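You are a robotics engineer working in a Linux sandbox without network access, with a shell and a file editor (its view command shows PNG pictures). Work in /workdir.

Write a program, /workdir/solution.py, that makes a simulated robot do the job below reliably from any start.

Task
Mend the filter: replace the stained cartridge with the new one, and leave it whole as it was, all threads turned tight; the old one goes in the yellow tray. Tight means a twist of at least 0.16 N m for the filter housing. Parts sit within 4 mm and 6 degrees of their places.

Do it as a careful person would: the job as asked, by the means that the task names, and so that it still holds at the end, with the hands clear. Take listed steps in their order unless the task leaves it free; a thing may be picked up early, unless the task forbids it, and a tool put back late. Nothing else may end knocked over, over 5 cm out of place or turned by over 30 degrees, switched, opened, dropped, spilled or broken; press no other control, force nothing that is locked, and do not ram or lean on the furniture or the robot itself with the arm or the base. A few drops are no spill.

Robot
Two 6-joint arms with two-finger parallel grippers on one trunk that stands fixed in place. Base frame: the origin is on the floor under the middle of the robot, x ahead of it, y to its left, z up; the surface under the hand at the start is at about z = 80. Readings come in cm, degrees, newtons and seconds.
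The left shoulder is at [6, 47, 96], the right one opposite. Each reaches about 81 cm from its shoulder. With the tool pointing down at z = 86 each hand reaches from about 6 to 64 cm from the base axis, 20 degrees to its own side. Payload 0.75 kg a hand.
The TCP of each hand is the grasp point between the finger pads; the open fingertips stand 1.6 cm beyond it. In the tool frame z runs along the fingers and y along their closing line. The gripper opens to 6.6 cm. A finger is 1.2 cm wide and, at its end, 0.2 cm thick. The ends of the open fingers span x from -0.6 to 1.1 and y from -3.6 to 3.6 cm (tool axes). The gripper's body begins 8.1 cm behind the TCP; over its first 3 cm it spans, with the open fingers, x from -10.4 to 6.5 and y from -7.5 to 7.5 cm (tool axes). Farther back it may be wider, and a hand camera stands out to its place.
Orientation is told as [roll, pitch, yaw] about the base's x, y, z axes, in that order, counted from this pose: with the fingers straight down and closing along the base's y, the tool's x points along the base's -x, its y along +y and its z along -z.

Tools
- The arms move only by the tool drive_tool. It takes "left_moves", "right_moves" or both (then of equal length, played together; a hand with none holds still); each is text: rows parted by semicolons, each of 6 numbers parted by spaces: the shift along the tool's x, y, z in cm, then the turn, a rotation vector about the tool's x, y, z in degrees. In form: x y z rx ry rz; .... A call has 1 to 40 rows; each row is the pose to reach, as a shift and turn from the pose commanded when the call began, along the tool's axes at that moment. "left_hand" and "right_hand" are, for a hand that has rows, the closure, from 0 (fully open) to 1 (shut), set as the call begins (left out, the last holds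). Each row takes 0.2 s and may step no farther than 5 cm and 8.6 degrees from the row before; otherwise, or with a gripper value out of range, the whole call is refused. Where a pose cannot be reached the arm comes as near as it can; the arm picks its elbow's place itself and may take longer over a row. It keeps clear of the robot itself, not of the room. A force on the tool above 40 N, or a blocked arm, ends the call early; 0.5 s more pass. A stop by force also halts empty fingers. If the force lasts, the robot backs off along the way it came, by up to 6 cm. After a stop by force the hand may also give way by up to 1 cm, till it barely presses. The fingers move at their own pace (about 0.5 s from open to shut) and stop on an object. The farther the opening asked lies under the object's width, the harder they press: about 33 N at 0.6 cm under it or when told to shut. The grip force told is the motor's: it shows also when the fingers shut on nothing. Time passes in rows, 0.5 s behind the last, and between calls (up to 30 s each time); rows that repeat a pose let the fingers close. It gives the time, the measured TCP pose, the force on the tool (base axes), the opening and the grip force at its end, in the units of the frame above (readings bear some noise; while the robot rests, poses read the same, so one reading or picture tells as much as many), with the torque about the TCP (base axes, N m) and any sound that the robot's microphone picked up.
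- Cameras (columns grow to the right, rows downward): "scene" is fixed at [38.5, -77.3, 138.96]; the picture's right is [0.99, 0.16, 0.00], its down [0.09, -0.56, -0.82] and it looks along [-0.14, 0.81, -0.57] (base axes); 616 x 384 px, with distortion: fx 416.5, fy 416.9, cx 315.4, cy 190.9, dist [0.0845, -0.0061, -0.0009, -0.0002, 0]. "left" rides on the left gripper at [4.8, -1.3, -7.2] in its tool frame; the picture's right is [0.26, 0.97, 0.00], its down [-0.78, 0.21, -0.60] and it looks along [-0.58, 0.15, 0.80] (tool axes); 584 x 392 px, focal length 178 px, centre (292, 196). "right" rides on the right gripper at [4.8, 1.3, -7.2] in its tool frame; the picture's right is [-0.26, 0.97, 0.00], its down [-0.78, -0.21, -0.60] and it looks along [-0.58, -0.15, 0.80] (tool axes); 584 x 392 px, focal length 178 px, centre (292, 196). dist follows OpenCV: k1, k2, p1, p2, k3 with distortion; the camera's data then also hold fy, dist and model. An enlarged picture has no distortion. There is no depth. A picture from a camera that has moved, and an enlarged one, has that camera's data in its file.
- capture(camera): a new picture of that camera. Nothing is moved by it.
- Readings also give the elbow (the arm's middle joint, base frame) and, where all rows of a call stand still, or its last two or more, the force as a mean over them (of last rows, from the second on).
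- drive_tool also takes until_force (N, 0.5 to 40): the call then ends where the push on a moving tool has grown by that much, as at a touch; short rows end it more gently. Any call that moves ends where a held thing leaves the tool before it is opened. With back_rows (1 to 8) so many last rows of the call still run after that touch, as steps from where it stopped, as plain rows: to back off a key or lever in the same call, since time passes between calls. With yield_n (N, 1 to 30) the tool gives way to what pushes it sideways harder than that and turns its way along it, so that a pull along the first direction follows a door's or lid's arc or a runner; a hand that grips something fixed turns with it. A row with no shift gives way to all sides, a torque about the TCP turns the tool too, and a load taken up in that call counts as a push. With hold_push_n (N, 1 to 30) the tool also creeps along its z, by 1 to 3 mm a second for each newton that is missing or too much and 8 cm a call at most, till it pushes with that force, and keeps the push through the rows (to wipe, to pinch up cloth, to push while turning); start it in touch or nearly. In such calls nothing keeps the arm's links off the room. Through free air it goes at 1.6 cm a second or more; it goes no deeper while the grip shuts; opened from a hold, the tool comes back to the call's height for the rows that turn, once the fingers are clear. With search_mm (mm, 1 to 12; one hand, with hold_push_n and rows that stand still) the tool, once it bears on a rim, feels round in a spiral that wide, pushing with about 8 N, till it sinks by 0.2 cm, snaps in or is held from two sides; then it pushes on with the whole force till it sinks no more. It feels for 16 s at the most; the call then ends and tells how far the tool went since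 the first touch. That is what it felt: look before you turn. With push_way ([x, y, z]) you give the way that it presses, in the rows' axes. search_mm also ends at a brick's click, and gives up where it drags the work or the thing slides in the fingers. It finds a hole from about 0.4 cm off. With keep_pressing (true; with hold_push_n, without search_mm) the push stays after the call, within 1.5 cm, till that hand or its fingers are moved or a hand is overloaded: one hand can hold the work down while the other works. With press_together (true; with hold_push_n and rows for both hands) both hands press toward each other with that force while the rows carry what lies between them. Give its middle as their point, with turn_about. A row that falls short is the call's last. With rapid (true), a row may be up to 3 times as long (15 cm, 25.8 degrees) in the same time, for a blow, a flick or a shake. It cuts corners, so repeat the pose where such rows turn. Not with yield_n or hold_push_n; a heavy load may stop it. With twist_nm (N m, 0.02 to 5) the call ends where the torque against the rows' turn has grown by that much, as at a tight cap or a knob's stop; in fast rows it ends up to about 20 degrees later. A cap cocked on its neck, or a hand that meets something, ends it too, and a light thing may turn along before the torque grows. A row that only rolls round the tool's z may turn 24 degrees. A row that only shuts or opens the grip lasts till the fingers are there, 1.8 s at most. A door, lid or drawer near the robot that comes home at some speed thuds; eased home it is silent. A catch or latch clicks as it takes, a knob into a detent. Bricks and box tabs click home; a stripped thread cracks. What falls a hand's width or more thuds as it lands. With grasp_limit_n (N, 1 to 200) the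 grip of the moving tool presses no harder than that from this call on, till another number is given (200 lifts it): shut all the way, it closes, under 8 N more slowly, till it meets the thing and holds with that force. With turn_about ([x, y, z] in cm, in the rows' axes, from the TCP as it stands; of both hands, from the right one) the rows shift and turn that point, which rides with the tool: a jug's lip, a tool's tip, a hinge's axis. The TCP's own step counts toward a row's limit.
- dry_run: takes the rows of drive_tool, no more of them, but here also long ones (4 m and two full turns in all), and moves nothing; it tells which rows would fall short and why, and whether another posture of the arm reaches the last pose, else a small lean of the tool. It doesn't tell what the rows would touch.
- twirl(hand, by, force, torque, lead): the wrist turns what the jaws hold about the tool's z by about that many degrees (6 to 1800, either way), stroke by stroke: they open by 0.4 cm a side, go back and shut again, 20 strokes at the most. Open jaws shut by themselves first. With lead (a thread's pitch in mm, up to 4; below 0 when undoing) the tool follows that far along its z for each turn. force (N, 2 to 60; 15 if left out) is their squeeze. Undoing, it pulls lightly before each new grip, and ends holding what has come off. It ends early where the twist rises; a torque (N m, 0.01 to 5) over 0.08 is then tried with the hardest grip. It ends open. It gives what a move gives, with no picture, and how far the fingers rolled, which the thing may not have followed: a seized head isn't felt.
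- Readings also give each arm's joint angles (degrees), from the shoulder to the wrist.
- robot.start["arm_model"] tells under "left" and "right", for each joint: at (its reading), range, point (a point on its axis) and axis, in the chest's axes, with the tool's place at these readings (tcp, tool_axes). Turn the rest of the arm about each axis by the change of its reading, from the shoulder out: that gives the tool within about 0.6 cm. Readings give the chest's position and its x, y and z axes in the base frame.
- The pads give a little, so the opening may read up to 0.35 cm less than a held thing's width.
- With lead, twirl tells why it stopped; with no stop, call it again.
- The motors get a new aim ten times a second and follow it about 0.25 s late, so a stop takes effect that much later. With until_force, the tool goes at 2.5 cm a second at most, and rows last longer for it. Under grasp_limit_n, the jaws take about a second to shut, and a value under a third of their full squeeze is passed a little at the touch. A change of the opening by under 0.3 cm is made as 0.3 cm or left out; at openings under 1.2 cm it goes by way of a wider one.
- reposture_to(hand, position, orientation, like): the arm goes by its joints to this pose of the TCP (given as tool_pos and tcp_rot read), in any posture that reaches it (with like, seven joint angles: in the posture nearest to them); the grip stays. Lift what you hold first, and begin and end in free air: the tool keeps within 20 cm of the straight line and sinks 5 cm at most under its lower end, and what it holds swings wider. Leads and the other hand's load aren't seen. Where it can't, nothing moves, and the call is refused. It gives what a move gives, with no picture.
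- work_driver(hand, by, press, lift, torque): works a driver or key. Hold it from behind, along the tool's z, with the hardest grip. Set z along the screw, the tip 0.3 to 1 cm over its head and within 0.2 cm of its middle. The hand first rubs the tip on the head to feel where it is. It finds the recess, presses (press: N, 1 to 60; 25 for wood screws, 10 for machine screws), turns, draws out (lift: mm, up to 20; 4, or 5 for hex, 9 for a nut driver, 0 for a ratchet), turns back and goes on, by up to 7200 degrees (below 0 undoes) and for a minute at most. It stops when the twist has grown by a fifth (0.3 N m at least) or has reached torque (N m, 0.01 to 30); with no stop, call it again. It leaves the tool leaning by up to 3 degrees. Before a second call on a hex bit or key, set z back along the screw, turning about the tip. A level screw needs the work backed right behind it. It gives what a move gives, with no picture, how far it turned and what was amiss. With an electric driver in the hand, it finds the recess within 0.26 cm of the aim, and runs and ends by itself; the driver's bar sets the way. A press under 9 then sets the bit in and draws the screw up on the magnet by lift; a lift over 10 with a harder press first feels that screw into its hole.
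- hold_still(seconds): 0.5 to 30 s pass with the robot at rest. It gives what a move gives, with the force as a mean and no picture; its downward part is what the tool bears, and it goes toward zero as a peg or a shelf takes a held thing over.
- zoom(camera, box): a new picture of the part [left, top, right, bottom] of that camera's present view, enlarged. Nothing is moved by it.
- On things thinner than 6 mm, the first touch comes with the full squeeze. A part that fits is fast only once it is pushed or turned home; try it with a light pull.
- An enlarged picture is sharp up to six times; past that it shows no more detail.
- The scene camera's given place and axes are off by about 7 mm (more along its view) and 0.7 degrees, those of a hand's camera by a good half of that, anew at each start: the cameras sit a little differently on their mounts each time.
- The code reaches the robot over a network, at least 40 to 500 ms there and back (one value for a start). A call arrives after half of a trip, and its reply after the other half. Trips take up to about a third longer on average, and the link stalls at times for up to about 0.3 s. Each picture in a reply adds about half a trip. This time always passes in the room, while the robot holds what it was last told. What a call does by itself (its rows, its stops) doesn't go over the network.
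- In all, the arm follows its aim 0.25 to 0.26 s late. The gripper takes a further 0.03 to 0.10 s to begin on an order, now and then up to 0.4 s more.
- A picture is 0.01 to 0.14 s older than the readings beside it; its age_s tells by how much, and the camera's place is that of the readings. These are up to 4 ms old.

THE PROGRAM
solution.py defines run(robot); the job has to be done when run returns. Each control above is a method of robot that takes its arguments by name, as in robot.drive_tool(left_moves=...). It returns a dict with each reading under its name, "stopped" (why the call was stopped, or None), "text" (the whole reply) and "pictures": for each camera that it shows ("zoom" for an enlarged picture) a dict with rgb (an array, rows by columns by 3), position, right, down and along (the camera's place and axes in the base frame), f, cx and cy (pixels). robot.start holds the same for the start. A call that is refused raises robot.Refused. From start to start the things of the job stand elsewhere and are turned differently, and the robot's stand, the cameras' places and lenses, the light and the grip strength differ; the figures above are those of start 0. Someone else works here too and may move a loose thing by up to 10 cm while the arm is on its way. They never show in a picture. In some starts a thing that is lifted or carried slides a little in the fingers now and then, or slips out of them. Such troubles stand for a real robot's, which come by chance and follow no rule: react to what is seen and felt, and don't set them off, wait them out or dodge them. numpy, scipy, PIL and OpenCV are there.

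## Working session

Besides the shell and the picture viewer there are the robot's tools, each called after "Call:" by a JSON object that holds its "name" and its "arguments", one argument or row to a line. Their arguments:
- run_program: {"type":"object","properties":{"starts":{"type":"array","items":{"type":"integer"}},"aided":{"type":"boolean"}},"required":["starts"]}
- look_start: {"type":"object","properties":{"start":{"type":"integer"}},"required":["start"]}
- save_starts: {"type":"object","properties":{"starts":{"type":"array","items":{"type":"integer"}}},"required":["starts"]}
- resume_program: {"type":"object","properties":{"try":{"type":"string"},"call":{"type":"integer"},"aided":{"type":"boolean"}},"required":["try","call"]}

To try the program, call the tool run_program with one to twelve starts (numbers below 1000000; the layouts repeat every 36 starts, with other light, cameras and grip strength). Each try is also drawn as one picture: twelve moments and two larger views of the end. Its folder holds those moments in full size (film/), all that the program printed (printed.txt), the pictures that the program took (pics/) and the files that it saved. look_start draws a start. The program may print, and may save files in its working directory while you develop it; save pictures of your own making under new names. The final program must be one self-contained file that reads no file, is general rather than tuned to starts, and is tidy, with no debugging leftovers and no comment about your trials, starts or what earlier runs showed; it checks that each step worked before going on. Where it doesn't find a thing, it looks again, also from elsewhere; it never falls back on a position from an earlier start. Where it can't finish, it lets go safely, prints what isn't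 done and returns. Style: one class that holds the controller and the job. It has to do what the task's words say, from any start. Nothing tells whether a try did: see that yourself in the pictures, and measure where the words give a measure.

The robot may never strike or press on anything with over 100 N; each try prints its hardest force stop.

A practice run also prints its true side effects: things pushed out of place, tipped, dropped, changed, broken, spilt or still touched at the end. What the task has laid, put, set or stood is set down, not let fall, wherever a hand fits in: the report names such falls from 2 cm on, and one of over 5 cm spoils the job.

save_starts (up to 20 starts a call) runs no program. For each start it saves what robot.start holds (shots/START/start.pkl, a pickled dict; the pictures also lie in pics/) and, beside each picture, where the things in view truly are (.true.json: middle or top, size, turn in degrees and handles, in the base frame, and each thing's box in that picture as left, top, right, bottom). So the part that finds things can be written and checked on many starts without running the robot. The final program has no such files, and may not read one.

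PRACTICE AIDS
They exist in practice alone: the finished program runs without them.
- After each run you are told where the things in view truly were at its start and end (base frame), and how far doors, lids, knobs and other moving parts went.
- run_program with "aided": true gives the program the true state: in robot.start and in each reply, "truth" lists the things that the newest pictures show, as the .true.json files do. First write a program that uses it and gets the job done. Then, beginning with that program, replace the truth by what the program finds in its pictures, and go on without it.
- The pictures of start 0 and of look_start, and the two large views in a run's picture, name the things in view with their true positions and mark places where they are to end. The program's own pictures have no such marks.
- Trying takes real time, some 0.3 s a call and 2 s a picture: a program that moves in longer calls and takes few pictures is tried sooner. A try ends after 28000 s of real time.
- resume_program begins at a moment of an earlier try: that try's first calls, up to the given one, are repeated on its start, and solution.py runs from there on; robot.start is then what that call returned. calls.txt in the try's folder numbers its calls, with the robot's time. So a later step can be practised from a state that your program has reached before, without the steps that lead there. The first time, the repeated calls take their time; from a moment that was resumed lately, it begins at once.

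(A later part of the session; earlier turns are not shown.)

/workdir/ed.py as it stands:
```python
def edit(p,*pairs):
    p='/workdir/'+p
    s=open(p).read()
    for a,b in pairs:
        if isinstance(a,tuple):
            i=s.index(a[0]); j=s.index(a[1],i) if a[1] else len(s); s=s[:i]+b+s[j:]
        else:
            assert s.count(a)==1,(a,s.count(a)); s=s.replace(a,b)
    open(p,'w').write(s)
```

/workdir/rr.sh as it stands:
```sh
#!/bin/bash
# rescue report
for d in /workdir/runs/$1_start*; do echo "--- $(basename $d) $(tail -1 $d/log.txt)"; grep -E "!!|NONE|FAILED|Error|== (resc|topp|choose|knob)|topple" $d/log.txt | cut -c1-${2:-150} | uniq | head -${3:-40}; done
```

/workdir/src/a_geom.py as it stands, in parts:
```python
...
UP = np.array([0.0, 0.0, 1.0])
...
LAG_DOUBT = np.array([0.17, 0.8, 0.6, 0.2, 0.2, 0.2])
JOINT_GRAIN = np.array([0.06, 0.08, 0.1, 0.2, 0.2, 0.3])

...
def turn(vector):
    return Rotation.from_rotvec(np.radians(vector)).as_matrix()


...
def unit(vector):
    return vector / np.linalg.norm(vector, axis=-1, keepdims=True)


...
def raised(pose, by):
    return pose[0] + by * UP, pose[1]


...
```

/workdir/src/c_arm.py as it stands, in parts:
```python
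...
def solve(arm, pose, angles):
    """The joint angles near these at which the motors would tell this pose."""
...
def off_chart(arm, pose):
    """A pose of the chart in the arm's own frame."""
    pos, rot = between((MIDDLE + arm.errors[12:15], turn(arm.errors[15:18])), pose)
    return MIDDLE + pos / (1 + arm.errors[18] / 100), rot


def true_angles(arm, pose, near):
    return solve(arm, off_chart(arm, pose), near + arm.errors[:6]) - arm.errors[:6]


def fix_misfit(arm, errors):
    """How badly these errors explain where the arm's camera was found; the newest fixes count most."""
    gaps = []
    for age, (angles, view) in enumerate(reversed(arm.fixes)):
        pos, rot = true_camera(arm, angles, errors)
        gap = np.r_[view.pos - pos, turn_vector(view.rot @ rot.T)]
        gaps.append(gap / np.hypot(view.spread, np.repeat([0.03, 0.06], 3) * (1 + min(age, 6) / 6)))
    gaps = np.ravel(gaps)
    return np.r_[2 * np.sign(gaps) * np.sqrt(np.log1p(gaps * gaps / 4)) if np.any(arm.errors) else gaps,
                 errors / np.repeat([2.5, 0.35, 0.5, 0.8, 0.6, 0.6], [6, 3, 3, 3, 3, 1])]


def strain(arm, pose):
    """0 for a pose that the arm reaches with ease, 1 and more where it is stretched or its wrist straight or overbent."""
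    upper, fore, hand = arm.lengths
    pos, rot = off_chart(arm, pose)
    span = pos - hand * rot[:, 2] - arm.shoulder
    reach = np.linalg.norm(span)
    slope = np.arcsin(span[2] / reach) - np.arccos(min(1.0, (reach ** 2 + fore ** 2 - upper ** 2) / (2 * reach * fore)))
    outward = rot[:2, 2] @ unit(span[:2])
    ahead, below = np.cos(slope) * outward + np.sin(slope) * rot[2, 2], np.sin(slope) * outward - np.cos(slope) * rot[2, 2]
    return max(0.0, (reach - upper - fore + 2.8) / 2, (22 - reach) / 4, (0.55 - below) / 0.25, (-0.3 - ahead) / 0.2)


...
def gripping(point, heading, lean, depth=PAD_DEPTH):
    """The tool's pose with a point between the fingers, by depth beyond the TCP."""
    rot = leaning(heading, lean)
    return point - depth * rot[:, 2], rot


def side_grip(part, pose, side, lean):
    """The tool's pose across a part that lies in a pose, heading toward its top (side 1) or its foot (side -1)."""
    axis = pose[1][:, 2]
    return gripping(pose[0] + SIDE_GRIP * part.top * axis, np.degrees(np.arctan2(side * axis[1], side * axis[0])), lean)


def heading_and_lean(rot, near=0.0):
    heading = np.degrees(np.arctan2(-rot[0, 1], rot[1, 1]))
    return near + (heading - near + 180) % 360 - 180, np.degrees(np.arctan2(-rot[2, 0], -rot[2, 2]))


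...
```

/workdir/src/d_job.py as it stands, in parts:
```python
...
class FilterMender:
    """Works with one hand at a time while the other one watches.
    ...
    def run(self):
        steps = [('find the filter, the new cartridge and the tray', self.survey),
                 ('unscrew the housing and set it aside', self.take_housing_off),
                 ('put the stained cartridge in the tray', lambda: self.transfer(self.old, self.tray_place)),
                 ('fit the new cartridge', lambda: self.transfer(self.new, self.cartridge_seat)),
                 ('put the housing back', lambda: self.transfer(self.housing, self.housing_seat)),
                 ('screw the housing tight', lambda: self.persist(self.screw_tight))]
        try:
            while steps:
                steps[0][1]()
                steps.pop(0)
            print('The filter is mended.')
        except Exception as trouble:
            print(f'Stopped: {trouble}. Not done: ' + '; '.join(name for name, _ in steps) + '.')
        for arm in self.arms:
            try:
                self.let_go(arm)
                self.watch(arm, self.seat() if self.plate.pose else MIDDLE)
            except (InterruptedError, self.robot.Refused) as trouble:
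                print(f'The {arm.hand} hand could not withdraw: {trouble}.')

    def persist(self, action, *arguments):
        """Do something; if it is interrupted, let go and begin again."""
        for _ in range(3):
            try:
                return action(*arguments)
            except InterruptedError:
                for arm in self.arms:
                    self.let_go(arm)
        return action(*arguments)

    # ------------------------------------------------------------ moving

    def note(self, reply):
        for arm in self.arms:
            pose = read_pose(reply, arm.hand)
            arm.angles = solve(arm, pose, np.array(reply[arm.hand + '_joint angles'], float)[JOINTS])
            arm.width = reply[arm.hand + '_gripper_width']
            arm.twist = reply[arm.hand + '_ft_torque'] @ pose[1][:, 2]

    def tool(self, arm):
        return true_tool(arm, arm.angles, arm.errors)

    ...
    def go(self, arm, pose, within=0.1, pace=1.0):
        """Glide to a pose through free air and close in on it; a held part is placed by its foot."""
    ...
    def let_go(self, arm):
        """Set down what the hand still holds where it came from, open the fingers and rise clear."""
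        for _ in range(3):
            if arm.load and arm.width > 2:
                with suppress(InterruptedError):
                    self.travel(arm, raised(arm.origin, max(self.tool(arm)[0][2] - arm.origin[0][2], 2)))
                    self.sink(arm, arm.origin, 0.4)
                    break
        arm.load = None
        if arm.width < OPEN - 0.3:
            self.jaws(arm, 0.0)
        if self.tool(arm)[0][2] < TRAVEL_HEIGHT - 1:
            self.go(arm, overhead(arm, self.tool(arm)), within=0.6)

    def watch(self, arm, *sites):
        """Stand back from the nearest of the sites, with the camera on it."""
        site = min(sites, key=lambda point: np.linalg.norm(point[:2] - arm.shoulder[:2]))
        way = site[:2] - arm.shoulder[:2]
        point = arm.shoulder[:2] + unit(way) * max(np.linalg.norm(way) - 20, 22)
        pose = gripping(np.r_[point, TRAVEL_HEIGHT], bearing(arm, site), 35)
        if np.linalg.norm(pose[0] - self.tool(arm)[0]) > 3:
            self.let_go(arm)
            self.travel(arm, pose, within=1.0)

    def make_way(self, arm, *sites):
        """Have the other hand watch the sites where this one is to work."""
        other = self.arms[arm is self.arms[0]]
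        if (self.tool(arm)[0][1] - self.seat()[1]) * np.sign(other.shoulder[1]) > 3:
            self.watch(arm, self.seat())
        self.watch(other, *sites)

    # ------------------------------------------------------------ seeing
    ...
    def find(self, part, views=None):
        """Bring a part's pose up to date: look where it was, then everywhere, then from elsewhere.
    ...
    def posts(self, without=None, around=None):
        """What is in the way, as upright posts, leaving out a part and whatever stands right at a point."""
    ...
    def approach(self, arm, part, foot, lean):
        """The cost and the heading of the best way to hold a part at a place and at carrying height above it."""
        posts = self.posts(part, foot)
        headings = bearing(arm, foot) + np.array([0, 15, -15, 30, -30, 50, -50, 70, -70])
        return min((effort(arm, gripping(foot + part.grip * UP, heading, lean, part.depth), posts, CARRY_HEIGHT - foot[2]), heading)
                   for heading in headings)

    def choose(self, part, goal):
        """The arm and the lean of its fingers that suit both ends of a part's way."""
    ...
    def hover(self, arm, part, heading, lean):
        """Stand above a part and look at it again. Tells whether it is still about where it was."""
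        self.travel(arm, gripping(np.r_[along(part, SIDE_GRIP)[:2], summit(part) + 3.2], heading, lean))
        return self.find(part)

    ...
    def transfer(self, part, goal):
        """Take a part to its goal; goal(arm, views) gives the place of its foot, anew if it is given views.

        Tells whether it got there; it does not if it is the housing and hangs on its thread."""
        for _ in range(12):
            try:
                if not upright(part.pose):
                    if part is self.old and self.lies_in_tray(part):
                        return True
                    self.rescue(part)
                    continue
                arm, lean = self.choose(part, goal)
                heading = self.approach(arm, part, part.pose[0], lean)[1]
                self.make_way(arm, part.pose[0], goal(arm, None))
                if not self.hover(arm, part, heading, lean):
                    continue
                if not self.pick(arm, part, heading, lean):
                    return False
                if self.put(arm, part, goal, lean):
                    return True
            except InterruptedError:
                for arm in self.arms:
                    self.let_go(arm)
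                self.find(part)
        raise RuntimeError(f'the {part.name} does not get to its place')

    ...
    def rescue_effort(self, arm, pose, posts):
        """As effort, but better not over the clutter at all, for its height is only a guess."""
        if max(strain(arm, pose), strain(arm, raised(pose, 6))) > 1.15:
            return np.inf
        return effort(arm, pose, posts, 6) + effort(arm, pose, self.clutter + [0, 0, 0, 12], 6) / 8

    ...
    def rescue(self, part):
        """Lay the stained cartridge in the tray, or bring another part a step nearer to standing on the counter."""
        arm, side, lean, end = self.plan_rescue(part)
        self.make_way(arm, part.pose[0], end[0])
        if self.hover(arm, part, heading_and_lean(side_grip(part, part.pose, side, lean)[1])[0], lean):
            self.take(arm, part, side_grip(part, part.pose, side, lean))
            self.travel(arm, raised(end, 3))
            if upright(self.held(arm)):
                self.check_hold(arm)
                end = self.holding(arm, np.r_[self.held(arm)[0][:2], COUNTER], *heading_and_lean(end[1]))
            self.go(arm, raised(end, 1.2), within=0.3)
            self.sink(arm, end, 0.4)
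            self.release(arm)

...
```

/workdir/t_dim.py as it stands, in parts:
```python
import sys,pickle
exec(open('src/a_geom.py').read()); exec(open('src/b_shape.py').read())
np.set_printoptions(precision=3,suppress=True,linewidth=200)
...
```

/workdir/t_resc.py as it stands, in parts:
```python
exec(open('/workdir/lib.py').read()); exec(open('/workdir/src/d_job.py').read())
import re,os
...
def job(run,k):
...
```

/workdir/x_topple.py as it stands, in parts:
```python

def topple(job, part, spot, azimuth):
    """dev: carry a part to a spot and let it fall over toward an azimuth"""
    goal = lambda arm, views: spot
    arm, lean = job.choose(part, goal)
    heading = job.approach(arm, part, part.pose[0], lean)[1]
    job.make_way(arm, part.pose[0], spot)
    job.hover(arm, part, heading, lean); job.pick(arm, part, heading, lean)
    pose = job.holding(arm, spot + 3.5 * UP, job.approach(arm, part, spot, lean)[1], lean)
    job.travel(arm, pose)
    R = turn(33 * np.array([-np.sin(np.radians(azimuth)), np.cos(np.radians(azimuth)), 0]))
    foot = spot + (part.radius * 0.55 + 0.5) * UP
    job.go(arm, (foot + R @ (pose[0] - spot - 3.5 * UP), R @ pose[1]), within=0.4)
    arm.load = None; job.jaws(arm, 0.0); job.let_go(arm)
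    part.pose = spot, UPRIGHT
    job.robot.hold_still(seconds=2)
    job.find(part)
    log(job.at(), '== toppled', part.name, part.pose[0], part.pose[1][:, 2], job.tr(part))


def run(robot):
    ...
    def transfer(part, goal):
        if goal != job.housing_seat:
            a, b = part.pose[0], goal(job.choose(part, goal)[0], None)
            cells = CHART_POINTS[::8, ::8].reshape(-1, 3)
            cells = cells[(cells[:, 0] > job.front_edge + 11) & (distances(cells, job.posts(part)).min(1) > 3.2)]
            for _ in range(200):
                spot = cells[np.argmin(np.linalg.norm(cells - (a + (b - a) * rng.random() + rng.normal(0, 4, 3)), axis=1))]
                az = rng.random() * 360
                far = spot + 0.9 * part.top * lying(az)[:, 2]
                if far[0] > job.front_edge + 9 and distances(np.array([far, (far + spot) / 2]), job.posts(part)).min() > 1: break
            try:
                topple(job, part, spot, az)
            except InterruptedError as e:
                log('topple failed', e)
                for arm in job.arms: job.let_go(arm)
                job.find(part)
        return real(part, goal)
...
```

```bash
cd /workdir && cat > /tmp/e.py <<'EOF'
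import sys; sys.path.insert(0,'/workdir')
from ed import edit
edit('src/c_arm.py',
(("def true_angles(","def fix_misfit"),'''def wrist(arm, pose):
    return pose[0] - arm.lengths[2] * pose[1][:, 2]


def true_angles(arm, pose, near):
    """The readings at which the hand is in a pose, or as near to it as it gets with the elbow still bent."""
    pos, rot = off_chart(arm, pose)
    span = wrist(arm, (pos, rot)) - arm.shoulder
    pos = pos - unit(span) * max(0.0, np.linalg.norm(span) - arm.lengths[:2].sum() + 0.25)
    guess = near + arm.errors[:6]
    guess[2] = max(guess[2], BENT_ELBOW)
    return solve(arm, (pos, rot), guess) - arm.errors[:6]


'''),
("""    upper, fore, hand = arm.lengths
    pos, rot = off_chart(arm, pose)
    span = pos - hand * rot[:, 2] - arm.shoulder
""","""    upper, fore = arm.lengths[:2]
    pos, rot = off_chart(arm, pose)
    span = wrist(arm, (pos, rot)) - arm.shoulder
"""))
edit('src/a_geom.py',("JOINT_GRAIN =","BENT_ELBOW = 30.0\nJOINT_GRAIN ="))
edit('src/d_job.py',
(("    def persist(","    # ------------------------------------------------------------ moving"),'''    def persist(self, action, *arguments):
        """Do something; if it is interrupted, let go and begin again."""
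        for _ in range(3):
            try:
                return action(*arguments)
            except InterruptedError:
                self.recover()
        return action(*arguments)

    def recover(self):
        for arm in self.arms:
            with suppress(InterruptedError):
                self.let_go(arm)

'''),
("max(np.linalg.norm(way) - 20, 22)","np.clip(np.linalg.norm(way) - 20, 22, 55)"),
(("        other = self.arms[arm is self.arms[0]]\n        if (self.tool","        self.watch(other, *sites)"),'''        other = self.arms[arm is self.arms[0]]
        gaps = [np.linalg.norm((point - other.shoulder)[:2]) for point in (self.tool(arm)[0], *sites)]
        if gaps[0] < min(gaps[1:]) - 2:
            self.watch(arm, *sites, self.tool(other)[0])
'''),
("        self.make_way(arm, part.pose[0], end[0])\n        if self.hover(arm, part, heading_and_lean(side_grip(part, part.pose, side, lean)[1])[0], lean):\n",
 "        start = side_grip(part, part.pose, side, lean)\n        self.make_way(arm, start[0], wrist(arm, start), end[0], wrist(arm, end))\n        if self.hover(arm, part, heading_and_lean(start[1])[0], lean):\n"),
("""        for _ in range(12):
            try:
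                if not upright""","""        seen = True
        for _ in range(12):
            try:
                if not seen:
                    self.find(part)
                    seen = True
                if not upright"""),
("""                for arm in self.arms:
                    self.let_go(arm)
                self.find(part)
""","""                self.recover()
                seen = False
"""))
edit('x_topple.py',
("def topple(job, part, spot, azimuth):","""def tipped(part, spot, pose, azimuth):
    R = turn(33 * np.array([-np.sin(np.radians(azimuth)), np.cos(np.radians(azimuth)), 0]))
    return spot + (part.radius * 0.55 + 0.5) * UP + R @ (pose[0] - spot), R @ pose[1]


def topple(job, part, spot, azimuth):"""),
(("    R = turn(33 * np.array([-np.sin(np.radians(azimuth)), np.cos(np.radians(azimuth)), 0]))\n    foot","    arm.load = None"),"    job.go(arm, tipped(part, spot, raised(pose, -3.5), azimuth), within=0.4)\n"),
(".min() > 1: break",""".min() > 1:
                    arm, lean = FilterMender.choose(job, part, lambda arm, views: spot)
                    pose = gripping(spot + part.grip * UP, job.approach(arm, part, spot, lean)[1], lean, part.depth)
                    if job.rescue_effort(arm, tipped(part, spot, pose, az), job.posts(part)) < 40: break"""))
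EOF
python3 /tmp/e.py; ./build.sh dev x_topple.py; OMP_NUM_THREADS=1 python3 t_resc.py '023_start3*' 1 1 | cut -c1-120
```

```text
1578 solution.py
023_start3 [36. 10.] edge -12.0
  hou l0(+0,+50|5) [10. 10.] h[16 16  3] | [8. 8.] l+1/0 c109,82 l-1/45 c120,24
  sta l40(+50,+15|19) [ -1. -23.] h[ 7 15  3] | [-8. -9.] r-1/24 c148,33
  new l15(+0,+0|1) [0. 0.] h[ 4 10  8] | [ 6. 21.] l+1/25 c41,11 l+1/-35 c17,8
  hou l0(+50,+0|4) [0. 0.] h[ 4 16 16] | [ 5. 20.] l-1/0 c13,6 l-1/45 c17,4
023_start30 [46. 10.] edge -12.6
  hou l15(+0,+15|2) [ 1. 28.] h[16 16  3] | [ 0. 25.] l+1/25 c20,16 l+1/-35 c40,8
  sta l50(+50,+15|29) [ -1. -23.] h[ 7 15  3] | [-8. -6.] r+1/25 c280,22
  new l10(+15,+0|6) [0. 0.] h[4 8 8] | [ 4. 11.] l+1/-21 c65,15
  hou l15(+15,+0|2) [0. 0.] h[ 4 16 16] | [-3.  9.] l-1/24 c195,18
023_start33 [36.  5.] edge -12.1
  hou l5(+0,+0|0) [ 1. 25.] h[16 16  3] | [ 9. 20.] l+1/-21 c280,8
  sta r35(-50,-70|21) [ -1. -23.] h[ 9 15  3] | [ 10. -16.] r-1/24 c110,15
  new l0(-30,+0|3) [0. 0.] h[4 8 8] | [4. 8.] l+1/0 c284,11 l+1/-22 c41,48
  hou l5(+0,+0|1) [0. 0.] h[ 4 16 16] | [ 3. 23.] l-1/44 c7,3
```

Call:
{"name": "run_program", "arguments": {
  "starts": [20,11],
  "aided": true
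}}

```text
start 20: the program ran to its end; ended at 1072 s after 592 calls; force stops 0; side effects: none; picture: runs/030_start20/film.png
truly, at the start (base frame, cm): cartridge middle [35.5, 17.6, 84.6], turned 17.0 degrees; filter housing middle [41.5, 5.0, 90.0], turned -90.0 degrees; stained cartridge middle [41.5, 5.0, 88.8], turned -90.0 degrees; scrap top [40.0, -17.5, 80.4], turned -88.0 degrees; water filter base middle [41.5, 1.2, 87.0], turned -90.0 degrees; yellow tray middle [40.0, -17.5, 81.1], turned -88.0 degrees; dial middle [60.0, 14.0, 84.8], turned to 0.0 degrees (shut 0.0, open 355.0); ginger root middle [58.5, 22.0, 81.1], turned -10.0 degrees; kitchen timer middle [60.0, 14.0, 81.7], turned -100.0 degrees; small rice bowl middle [48.2, 44.0, 82.8], turned -100.0 degrees; pepper mill's head middle [70.0, 10.0, 94.7], turned to 0.0 degrees (shut 0.0, open 360.0); small sauce bowl middle [59.5, 3.0, 82.5], turned -120.0 degrees; induction plate heat dial middle [61.4, 39.0, 83.7], turned to 210.0 degrees (shut 210.0, open 0.0); pepper mill middle [70.0, 10.0, 86.1], turned -90.0 degrees; rice cooker heat dial middle [64.3, -8.8, 85.2], turned to 210.0 degrees (shut 210.0, open 0.0); mug middle [59.0, -26.0, 84.7], turned -120.0 degrees
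truly, at the end (base frame, cm): cartridge middle [41.5, 4.9, 88.8], turned -120.0 degrees; filter housing middle [41.5, 5.0, 90.0], turned -44.0 degrees; stained cartridge middle [40.2, -17.2, 82.5], turned 26.0 degrees; scrap top [39.7, -17.3, 80.4], turned -90.0 degrees; yellow tray middle [39.7, -17.3, 81.1], turned -90.0 degrees; water filter base middle [41.5, 1.2, 87.0], turned -89.0 degrees; small rice bowl middle [48.2, 44.1, 82.8], turned -101.0 degrees; mug middle [59.0, -26.0, 84.7], turned -120.0 degrees; dial middle [60.0, 14.0, 84.8], turned to 0.0 degrees (shut 0.0, open 355.0); ginger root middle [58.5, 22.0, 81.1], turned 15.0 degrees; rice cooker heat dial middle [64.3, -8.8, 85.2], turned to 210.0 degrees (shut 210.0, open 0.0); kitchen timer middle [60.0, 14.0, 81.7], turned -100.0 degrees; small sauce bowl middle [59.5, 3.0, 82.5], turned -120.0 degrees; striped tea towel middle [41.1, -44.7, 80.1], its own corners [[29.8, -31.2, 80.1], [29.4, -57.0, 80.1], [51.6, -57.7, 80.3], [52.1, -32.0, 80.1]], 100% lying open; induction plate heat dial middle [61.4, 39.0, 83.7], turned to 210.0 degrees (shut 210.0, open 0.0); pepper mill's head middle [70.0, 10.0, 94.7], turned to 0.0 degrees (shut 0.0, open 360.0)
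truly, parts that move: dial turns from 0 (shut) to 355 (open) degrees: 0 at the start, 0 to 0 on the way, 0 at the end; pepper mill's head turns from 0 (shut) to 360 (open) degrees: 0 at the start, 0 to 0 on the way, 0 at the end; induction plate heat dial turns from 210 (shut) to 0 (open) degrees: 210 at the start, 210 to 210 on the way, 210 at the end; rice cooker heat dial turns from 210 (shut) to 0 (open) degrees: 210 at the start, 210 to 210 on the way, 210 at the end; kettle switch turns from 0 (shut) to 14 (open) degrees: 0 at the start, 0 to 0 on the way, 0 at the end; kettle lid turns from 0 (shut) to 82 (open) degrees: -0 at the start, -0 to -0 on the way, -0 at the end
The filter is mended.

start 11: the program ran to its end; ended at 394 s after 221 calls; force stops 0; side effects: none; picture: runs/030_start11/film.png
truly, at the start (base frame, cm): cartridge middle [43.6, 9.5, 84.6], turned 94.0 degrees; filter housing middle [36.5, -5.0, 90.0], turned -90.0 degrees; stained cartridge middle [36.5, -5.0, 88.8], turned -90.0 degrees; scrap top [35.0, -27.5, 80.4], turned -88.0 degrees; water filter base middle [36.5, -8.8, 87.0], turned -90.0 degrees; yellow tray middle [35.0, -27.5, 81.1], turned -88.0 degrees; dial middle [55.0, 4.0, 84.8], turned to 0.0 degrees (shut 0.0, open 355.0); kitchen timer middle [55.0, 4.0, 81.7], turned -100.0 degrees; ginger root middle [53.5, 12.0, 81.1], turned -10.0 degrees; rice cooker heat dial middle [59.3, -18.8, 85.2], turned to 210.0 degrees (shut 210.0, open 0.0); small sauce bowl middle [54.5, -7.0, 82.5], turned -120.0 degrees; mug middle [54.0, -36.0, 84.7], turned -120.0 degrees; pepper mill's head middle [65.0, 0.0, 94.7], turned to 0.0 degrees (shut 0.0, open 360.0); small rice bowl middle [43.2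, 34.0, 82.8], turned -100.0 degrees; rice cooker lid middle [72.3, -20.1, 101.5], turned -96.0 degrees; induction plate heat dial middle [56.4, 29.0, 83.7], turned to 210.0 degrees (shut 210.0, open 0.0)
truly, at the end (base frame, cm): cartridge middle [43.8, 9.7, 84.6], turned 94.0 degrees; filter housing middle [47.8, -24.4, 87.0], turned -99.0 degrees; stained cartridge middle [42.5, 5.4, 82.1], turned -127.0 degrees; scrap top [35.0, -27.5, 80.4], turned -88.0 degrees; yellow tray middle [35.0, -27.5, 81.1], turned -88.0 degrees; water filter base middle [36.5, -8.8, 87.0], turned -90.0 degrees; small rice bowl middle [43.2, 34.0, 82.8], turned -100.0 degrees; dial middle [55.0, 4.0, 84.8], turned to 0.0 degrees (shut 0.0, open 355.0); ginger root middle [53.5, 12.0, 81.1], turned -10.0 degrees; kitchen timer middle [55.0, 4.0, 81.7], turned -100.0 degrees; mug middle [54.0, -36.0, 84.7], turned -120.0 degrees; rice cooker heat dial middle [59.3, -18.8, 85.2], turned to 210.0 degrees (shut 210.0, open 0.0); small sauce bowl middle [54.5, -7.0, 82.5], turned -120.0 degrees; induction plate heat dial middle [56.4, 29.0, 83.7], turned to 210.0 degrees (shut 210.0, open 0.0); striped tea towel middle [36.1, -54.7, 80.1], its own corners [[24.8, -41.2, 80.1], [24.4, -67.0, 80.1], [46.6, -67.7, 80.3], [47.1, -41.9, 80.1]], 100% lying open; pepper mill's head middle [65.0, 0.0, 94.7], turned to 0.0 degrees (shut 0.0, open 360.0)
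truly, parts that move: dial turns from 0 (shut) to 355 (open) degrees: 0 at the start, 0 to 0 on the way, 0 at the end; rice cooker heat dial turns from 210 (shut) to 0 (open) degrees: 210 at the start, 210 to 210 on the way, 210 at the end; pepper mill's head turns from 0 (shut) to 360 (open) degrees: 0 at the start, 0 to 0 on the way, 0 at the end; induction plate heat dial turns from 210 (shut) to 0 (open) degrees: 210 at the start, 210 to 210 on the way, 210 at the end
Stopped: the stained cartridge has fallen out of reach. Not done: put the stained cartridge in the tray; fit the new cartridge; put the housing back; screw the housing tight.
```

```bash
cd /workdir && ./rr.sh 030 150
```

```text
--- 030_start11 cpu 51.687397406 calls 221 clock 394.0
[39 t84] == knob right (0, 80)
[110 t226] == choose housing right 5 [ 47.5 -24.5  80. ]
[110 t226] == choose housing right 5 [ 45. -13.  80.]
[145 t279] == toppled housing [ 45.16 -13.08  79.98] [-0.  0.  1.] T [45.2, -13.1] z80.0 yaw-67.0 tilt0
[145 t279] == choose housing right 5 [ 47.5 -24.5  80. ]
[185 t333] == choose stained cartridge right 10 [ 35.03 -27.42  80.4 ]
[185 t333] == choose stained cartridge right 25 [36.  5. 80.]
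[216 t381] m24 stained cartridge NONE [36.67  5.64 80.  ] ax [0. 0.] [0.   0.01 0.  ] T [42.5, 5.4] z79.0 yaw-127.0 tilt91
[219 t381] == toppled stained cartridge [39.24  8.35 81.45] [ 0.75 -0.65  0.1 ] T [42.5, 5.4] z79.0 yaw-127.0 tilt91
    raise RuntimeError(f'the {part.name} has fallen out of reach')
RuntimeError: the stained cartridge has fallen out of reach
--- 030_start20 cpu 122.911545471 calls 592 clock 1072.1
[40 t90] == knob left (0, 80)
[108 t236] == choose housing left 15 [42.5 28.5 80. ]
[108 t236] == choose housing left 15 [40. 29. 80.]
[142 t290] m16 housing NONE [39.99 30.59 80.04] ax [0. 0.] [0.08 0.   0.12] T [50.5, 34.4] z78.6 yaw-109.0 tilt91
[145 t290] == toppled housing [43.89 36.75 83.16] [ 0.94 -0.34 -0.02] T [50.5, 34.4] z78.6 yaw-109.0 tilt91
[145 t290] == rescue housing left 1 -1 [38.   33.   83.76] [-30.  -0.]
[171 t342] == rescue housing left 1 -36 [49.73 32.49 88.1 ] [62. 55.]
[201 t394] == choose housing left 0 [42.5 28.5 80. ]
[240 t453] == choose stained cartridge right 45 [ 39.7  -17.25  80.4 ]
[240 t453] == choose stained cartridge right 50 [ 45. -26.  80.]
[284 t530] m30 stained cartridge NONE [ 45.13 -26.21  80.01] ax [ 0. -0.] [0.03 0.  ] T [50.0, -30.0] z78.9 yaw-108.0 tilt91
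[287 t530] m31 stained cartridge NONE [ 56.34 -31.69  82.46] ax [-54.89  16.29] [0.38 0.53 0.5 ] T [50.0, -30.0] z78.9 yaw-108.0 tilt91
[292 t544] m32 stained cartridge NONE [56.98 12.6  86.34] ax [48.55 25.86] [0.21 0.47 0.51] T [50.0, -30.0] z78.9 yaw-108.0 tilt91
[297 t556] == toppled stained cartridge [62.69 11.62 84.61] [-0.66  0.74  0.11] T [50.0, -30.0] z78.9 yaw-108.0 tilt91
[297 t556] == rescue stained cartridge left -1 39 [ 39.48 -16.81  82.94] [-63.  45.]
[305 t574] m34 stained cartridge NONE [63.62 12.61 83.12] ax [-45.66  32.2 ] [0.22 0.3  0.22] T [50.0, -30.0] z78.9 yaw-108.0 tilt91
[308 t574] == rescue stained cartridge right 1 1 [ 39.7  -17.25  83.15] [117.  -0.]
[318 t601] == rescue stained cartridge right -1 -2 [ 39.7  -17.25  83.15] [117.  -0.]
[341 t642] == choose new cartridge left 10 [41.25  5.09 84.2 ]
[341 t642] == choose new cartridge left 0 [40. 17. 80.]
[371 t700] == toppled new cartridge [40.19 16.95 79.92] [-0. -0.  1.] T [40.3, 16.8] z80.0 yaw-42.0 tilt0
[371 t700] == choose new cartridge left 20 [41.25  5.09 84.2 ]
[422 t774] == choose housing left 15 [41.32  5.13 83.6 ]
[492 t875] == knob left (0, 80)
```

```bash
cd /workdir && ls && cat build.sh && wc -l src/*
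```

```text
__pycache__
build.sh
chk.py
dev.py
dev_tail.py
ed.py
lib.py
mont.py
old
pics
rep.sh
rr.sh
runs
sheet.py
shots
solution.py
src
start0
t_all.py
t_b.py
t_dim.py
t_err.py
t_f2.py
t_fr.py
t_ins.py
t_k.py
t_m.py
t_m2.py
t_m3.py
t_map.py
t_plan.py
t_reg.py
t_resc.py
t_slide.py
t_sp.py
t_tray.py
t_v.py
tab.py
v1.py
x_fric.py
x_ins.py
x_keys.py
x_stress.py
x_tight.py
x_topple.py
#!/bin/bash
cd /workdir
if [ "$1" = final ]; then cat src/[a-z]_*.py > solution.py; else cat src/[a-z]_*.py dev_tail.py $2 > solution.py; fi
python3 -c "import ast;ast.parse(open('/workdir/solution.py').read())" && wc -l solution.py
  281 src/a_geom.py
  192 src/b_shape.py
  175 src/c_arm.py
  740 src/d_job.py
 1388 total
```

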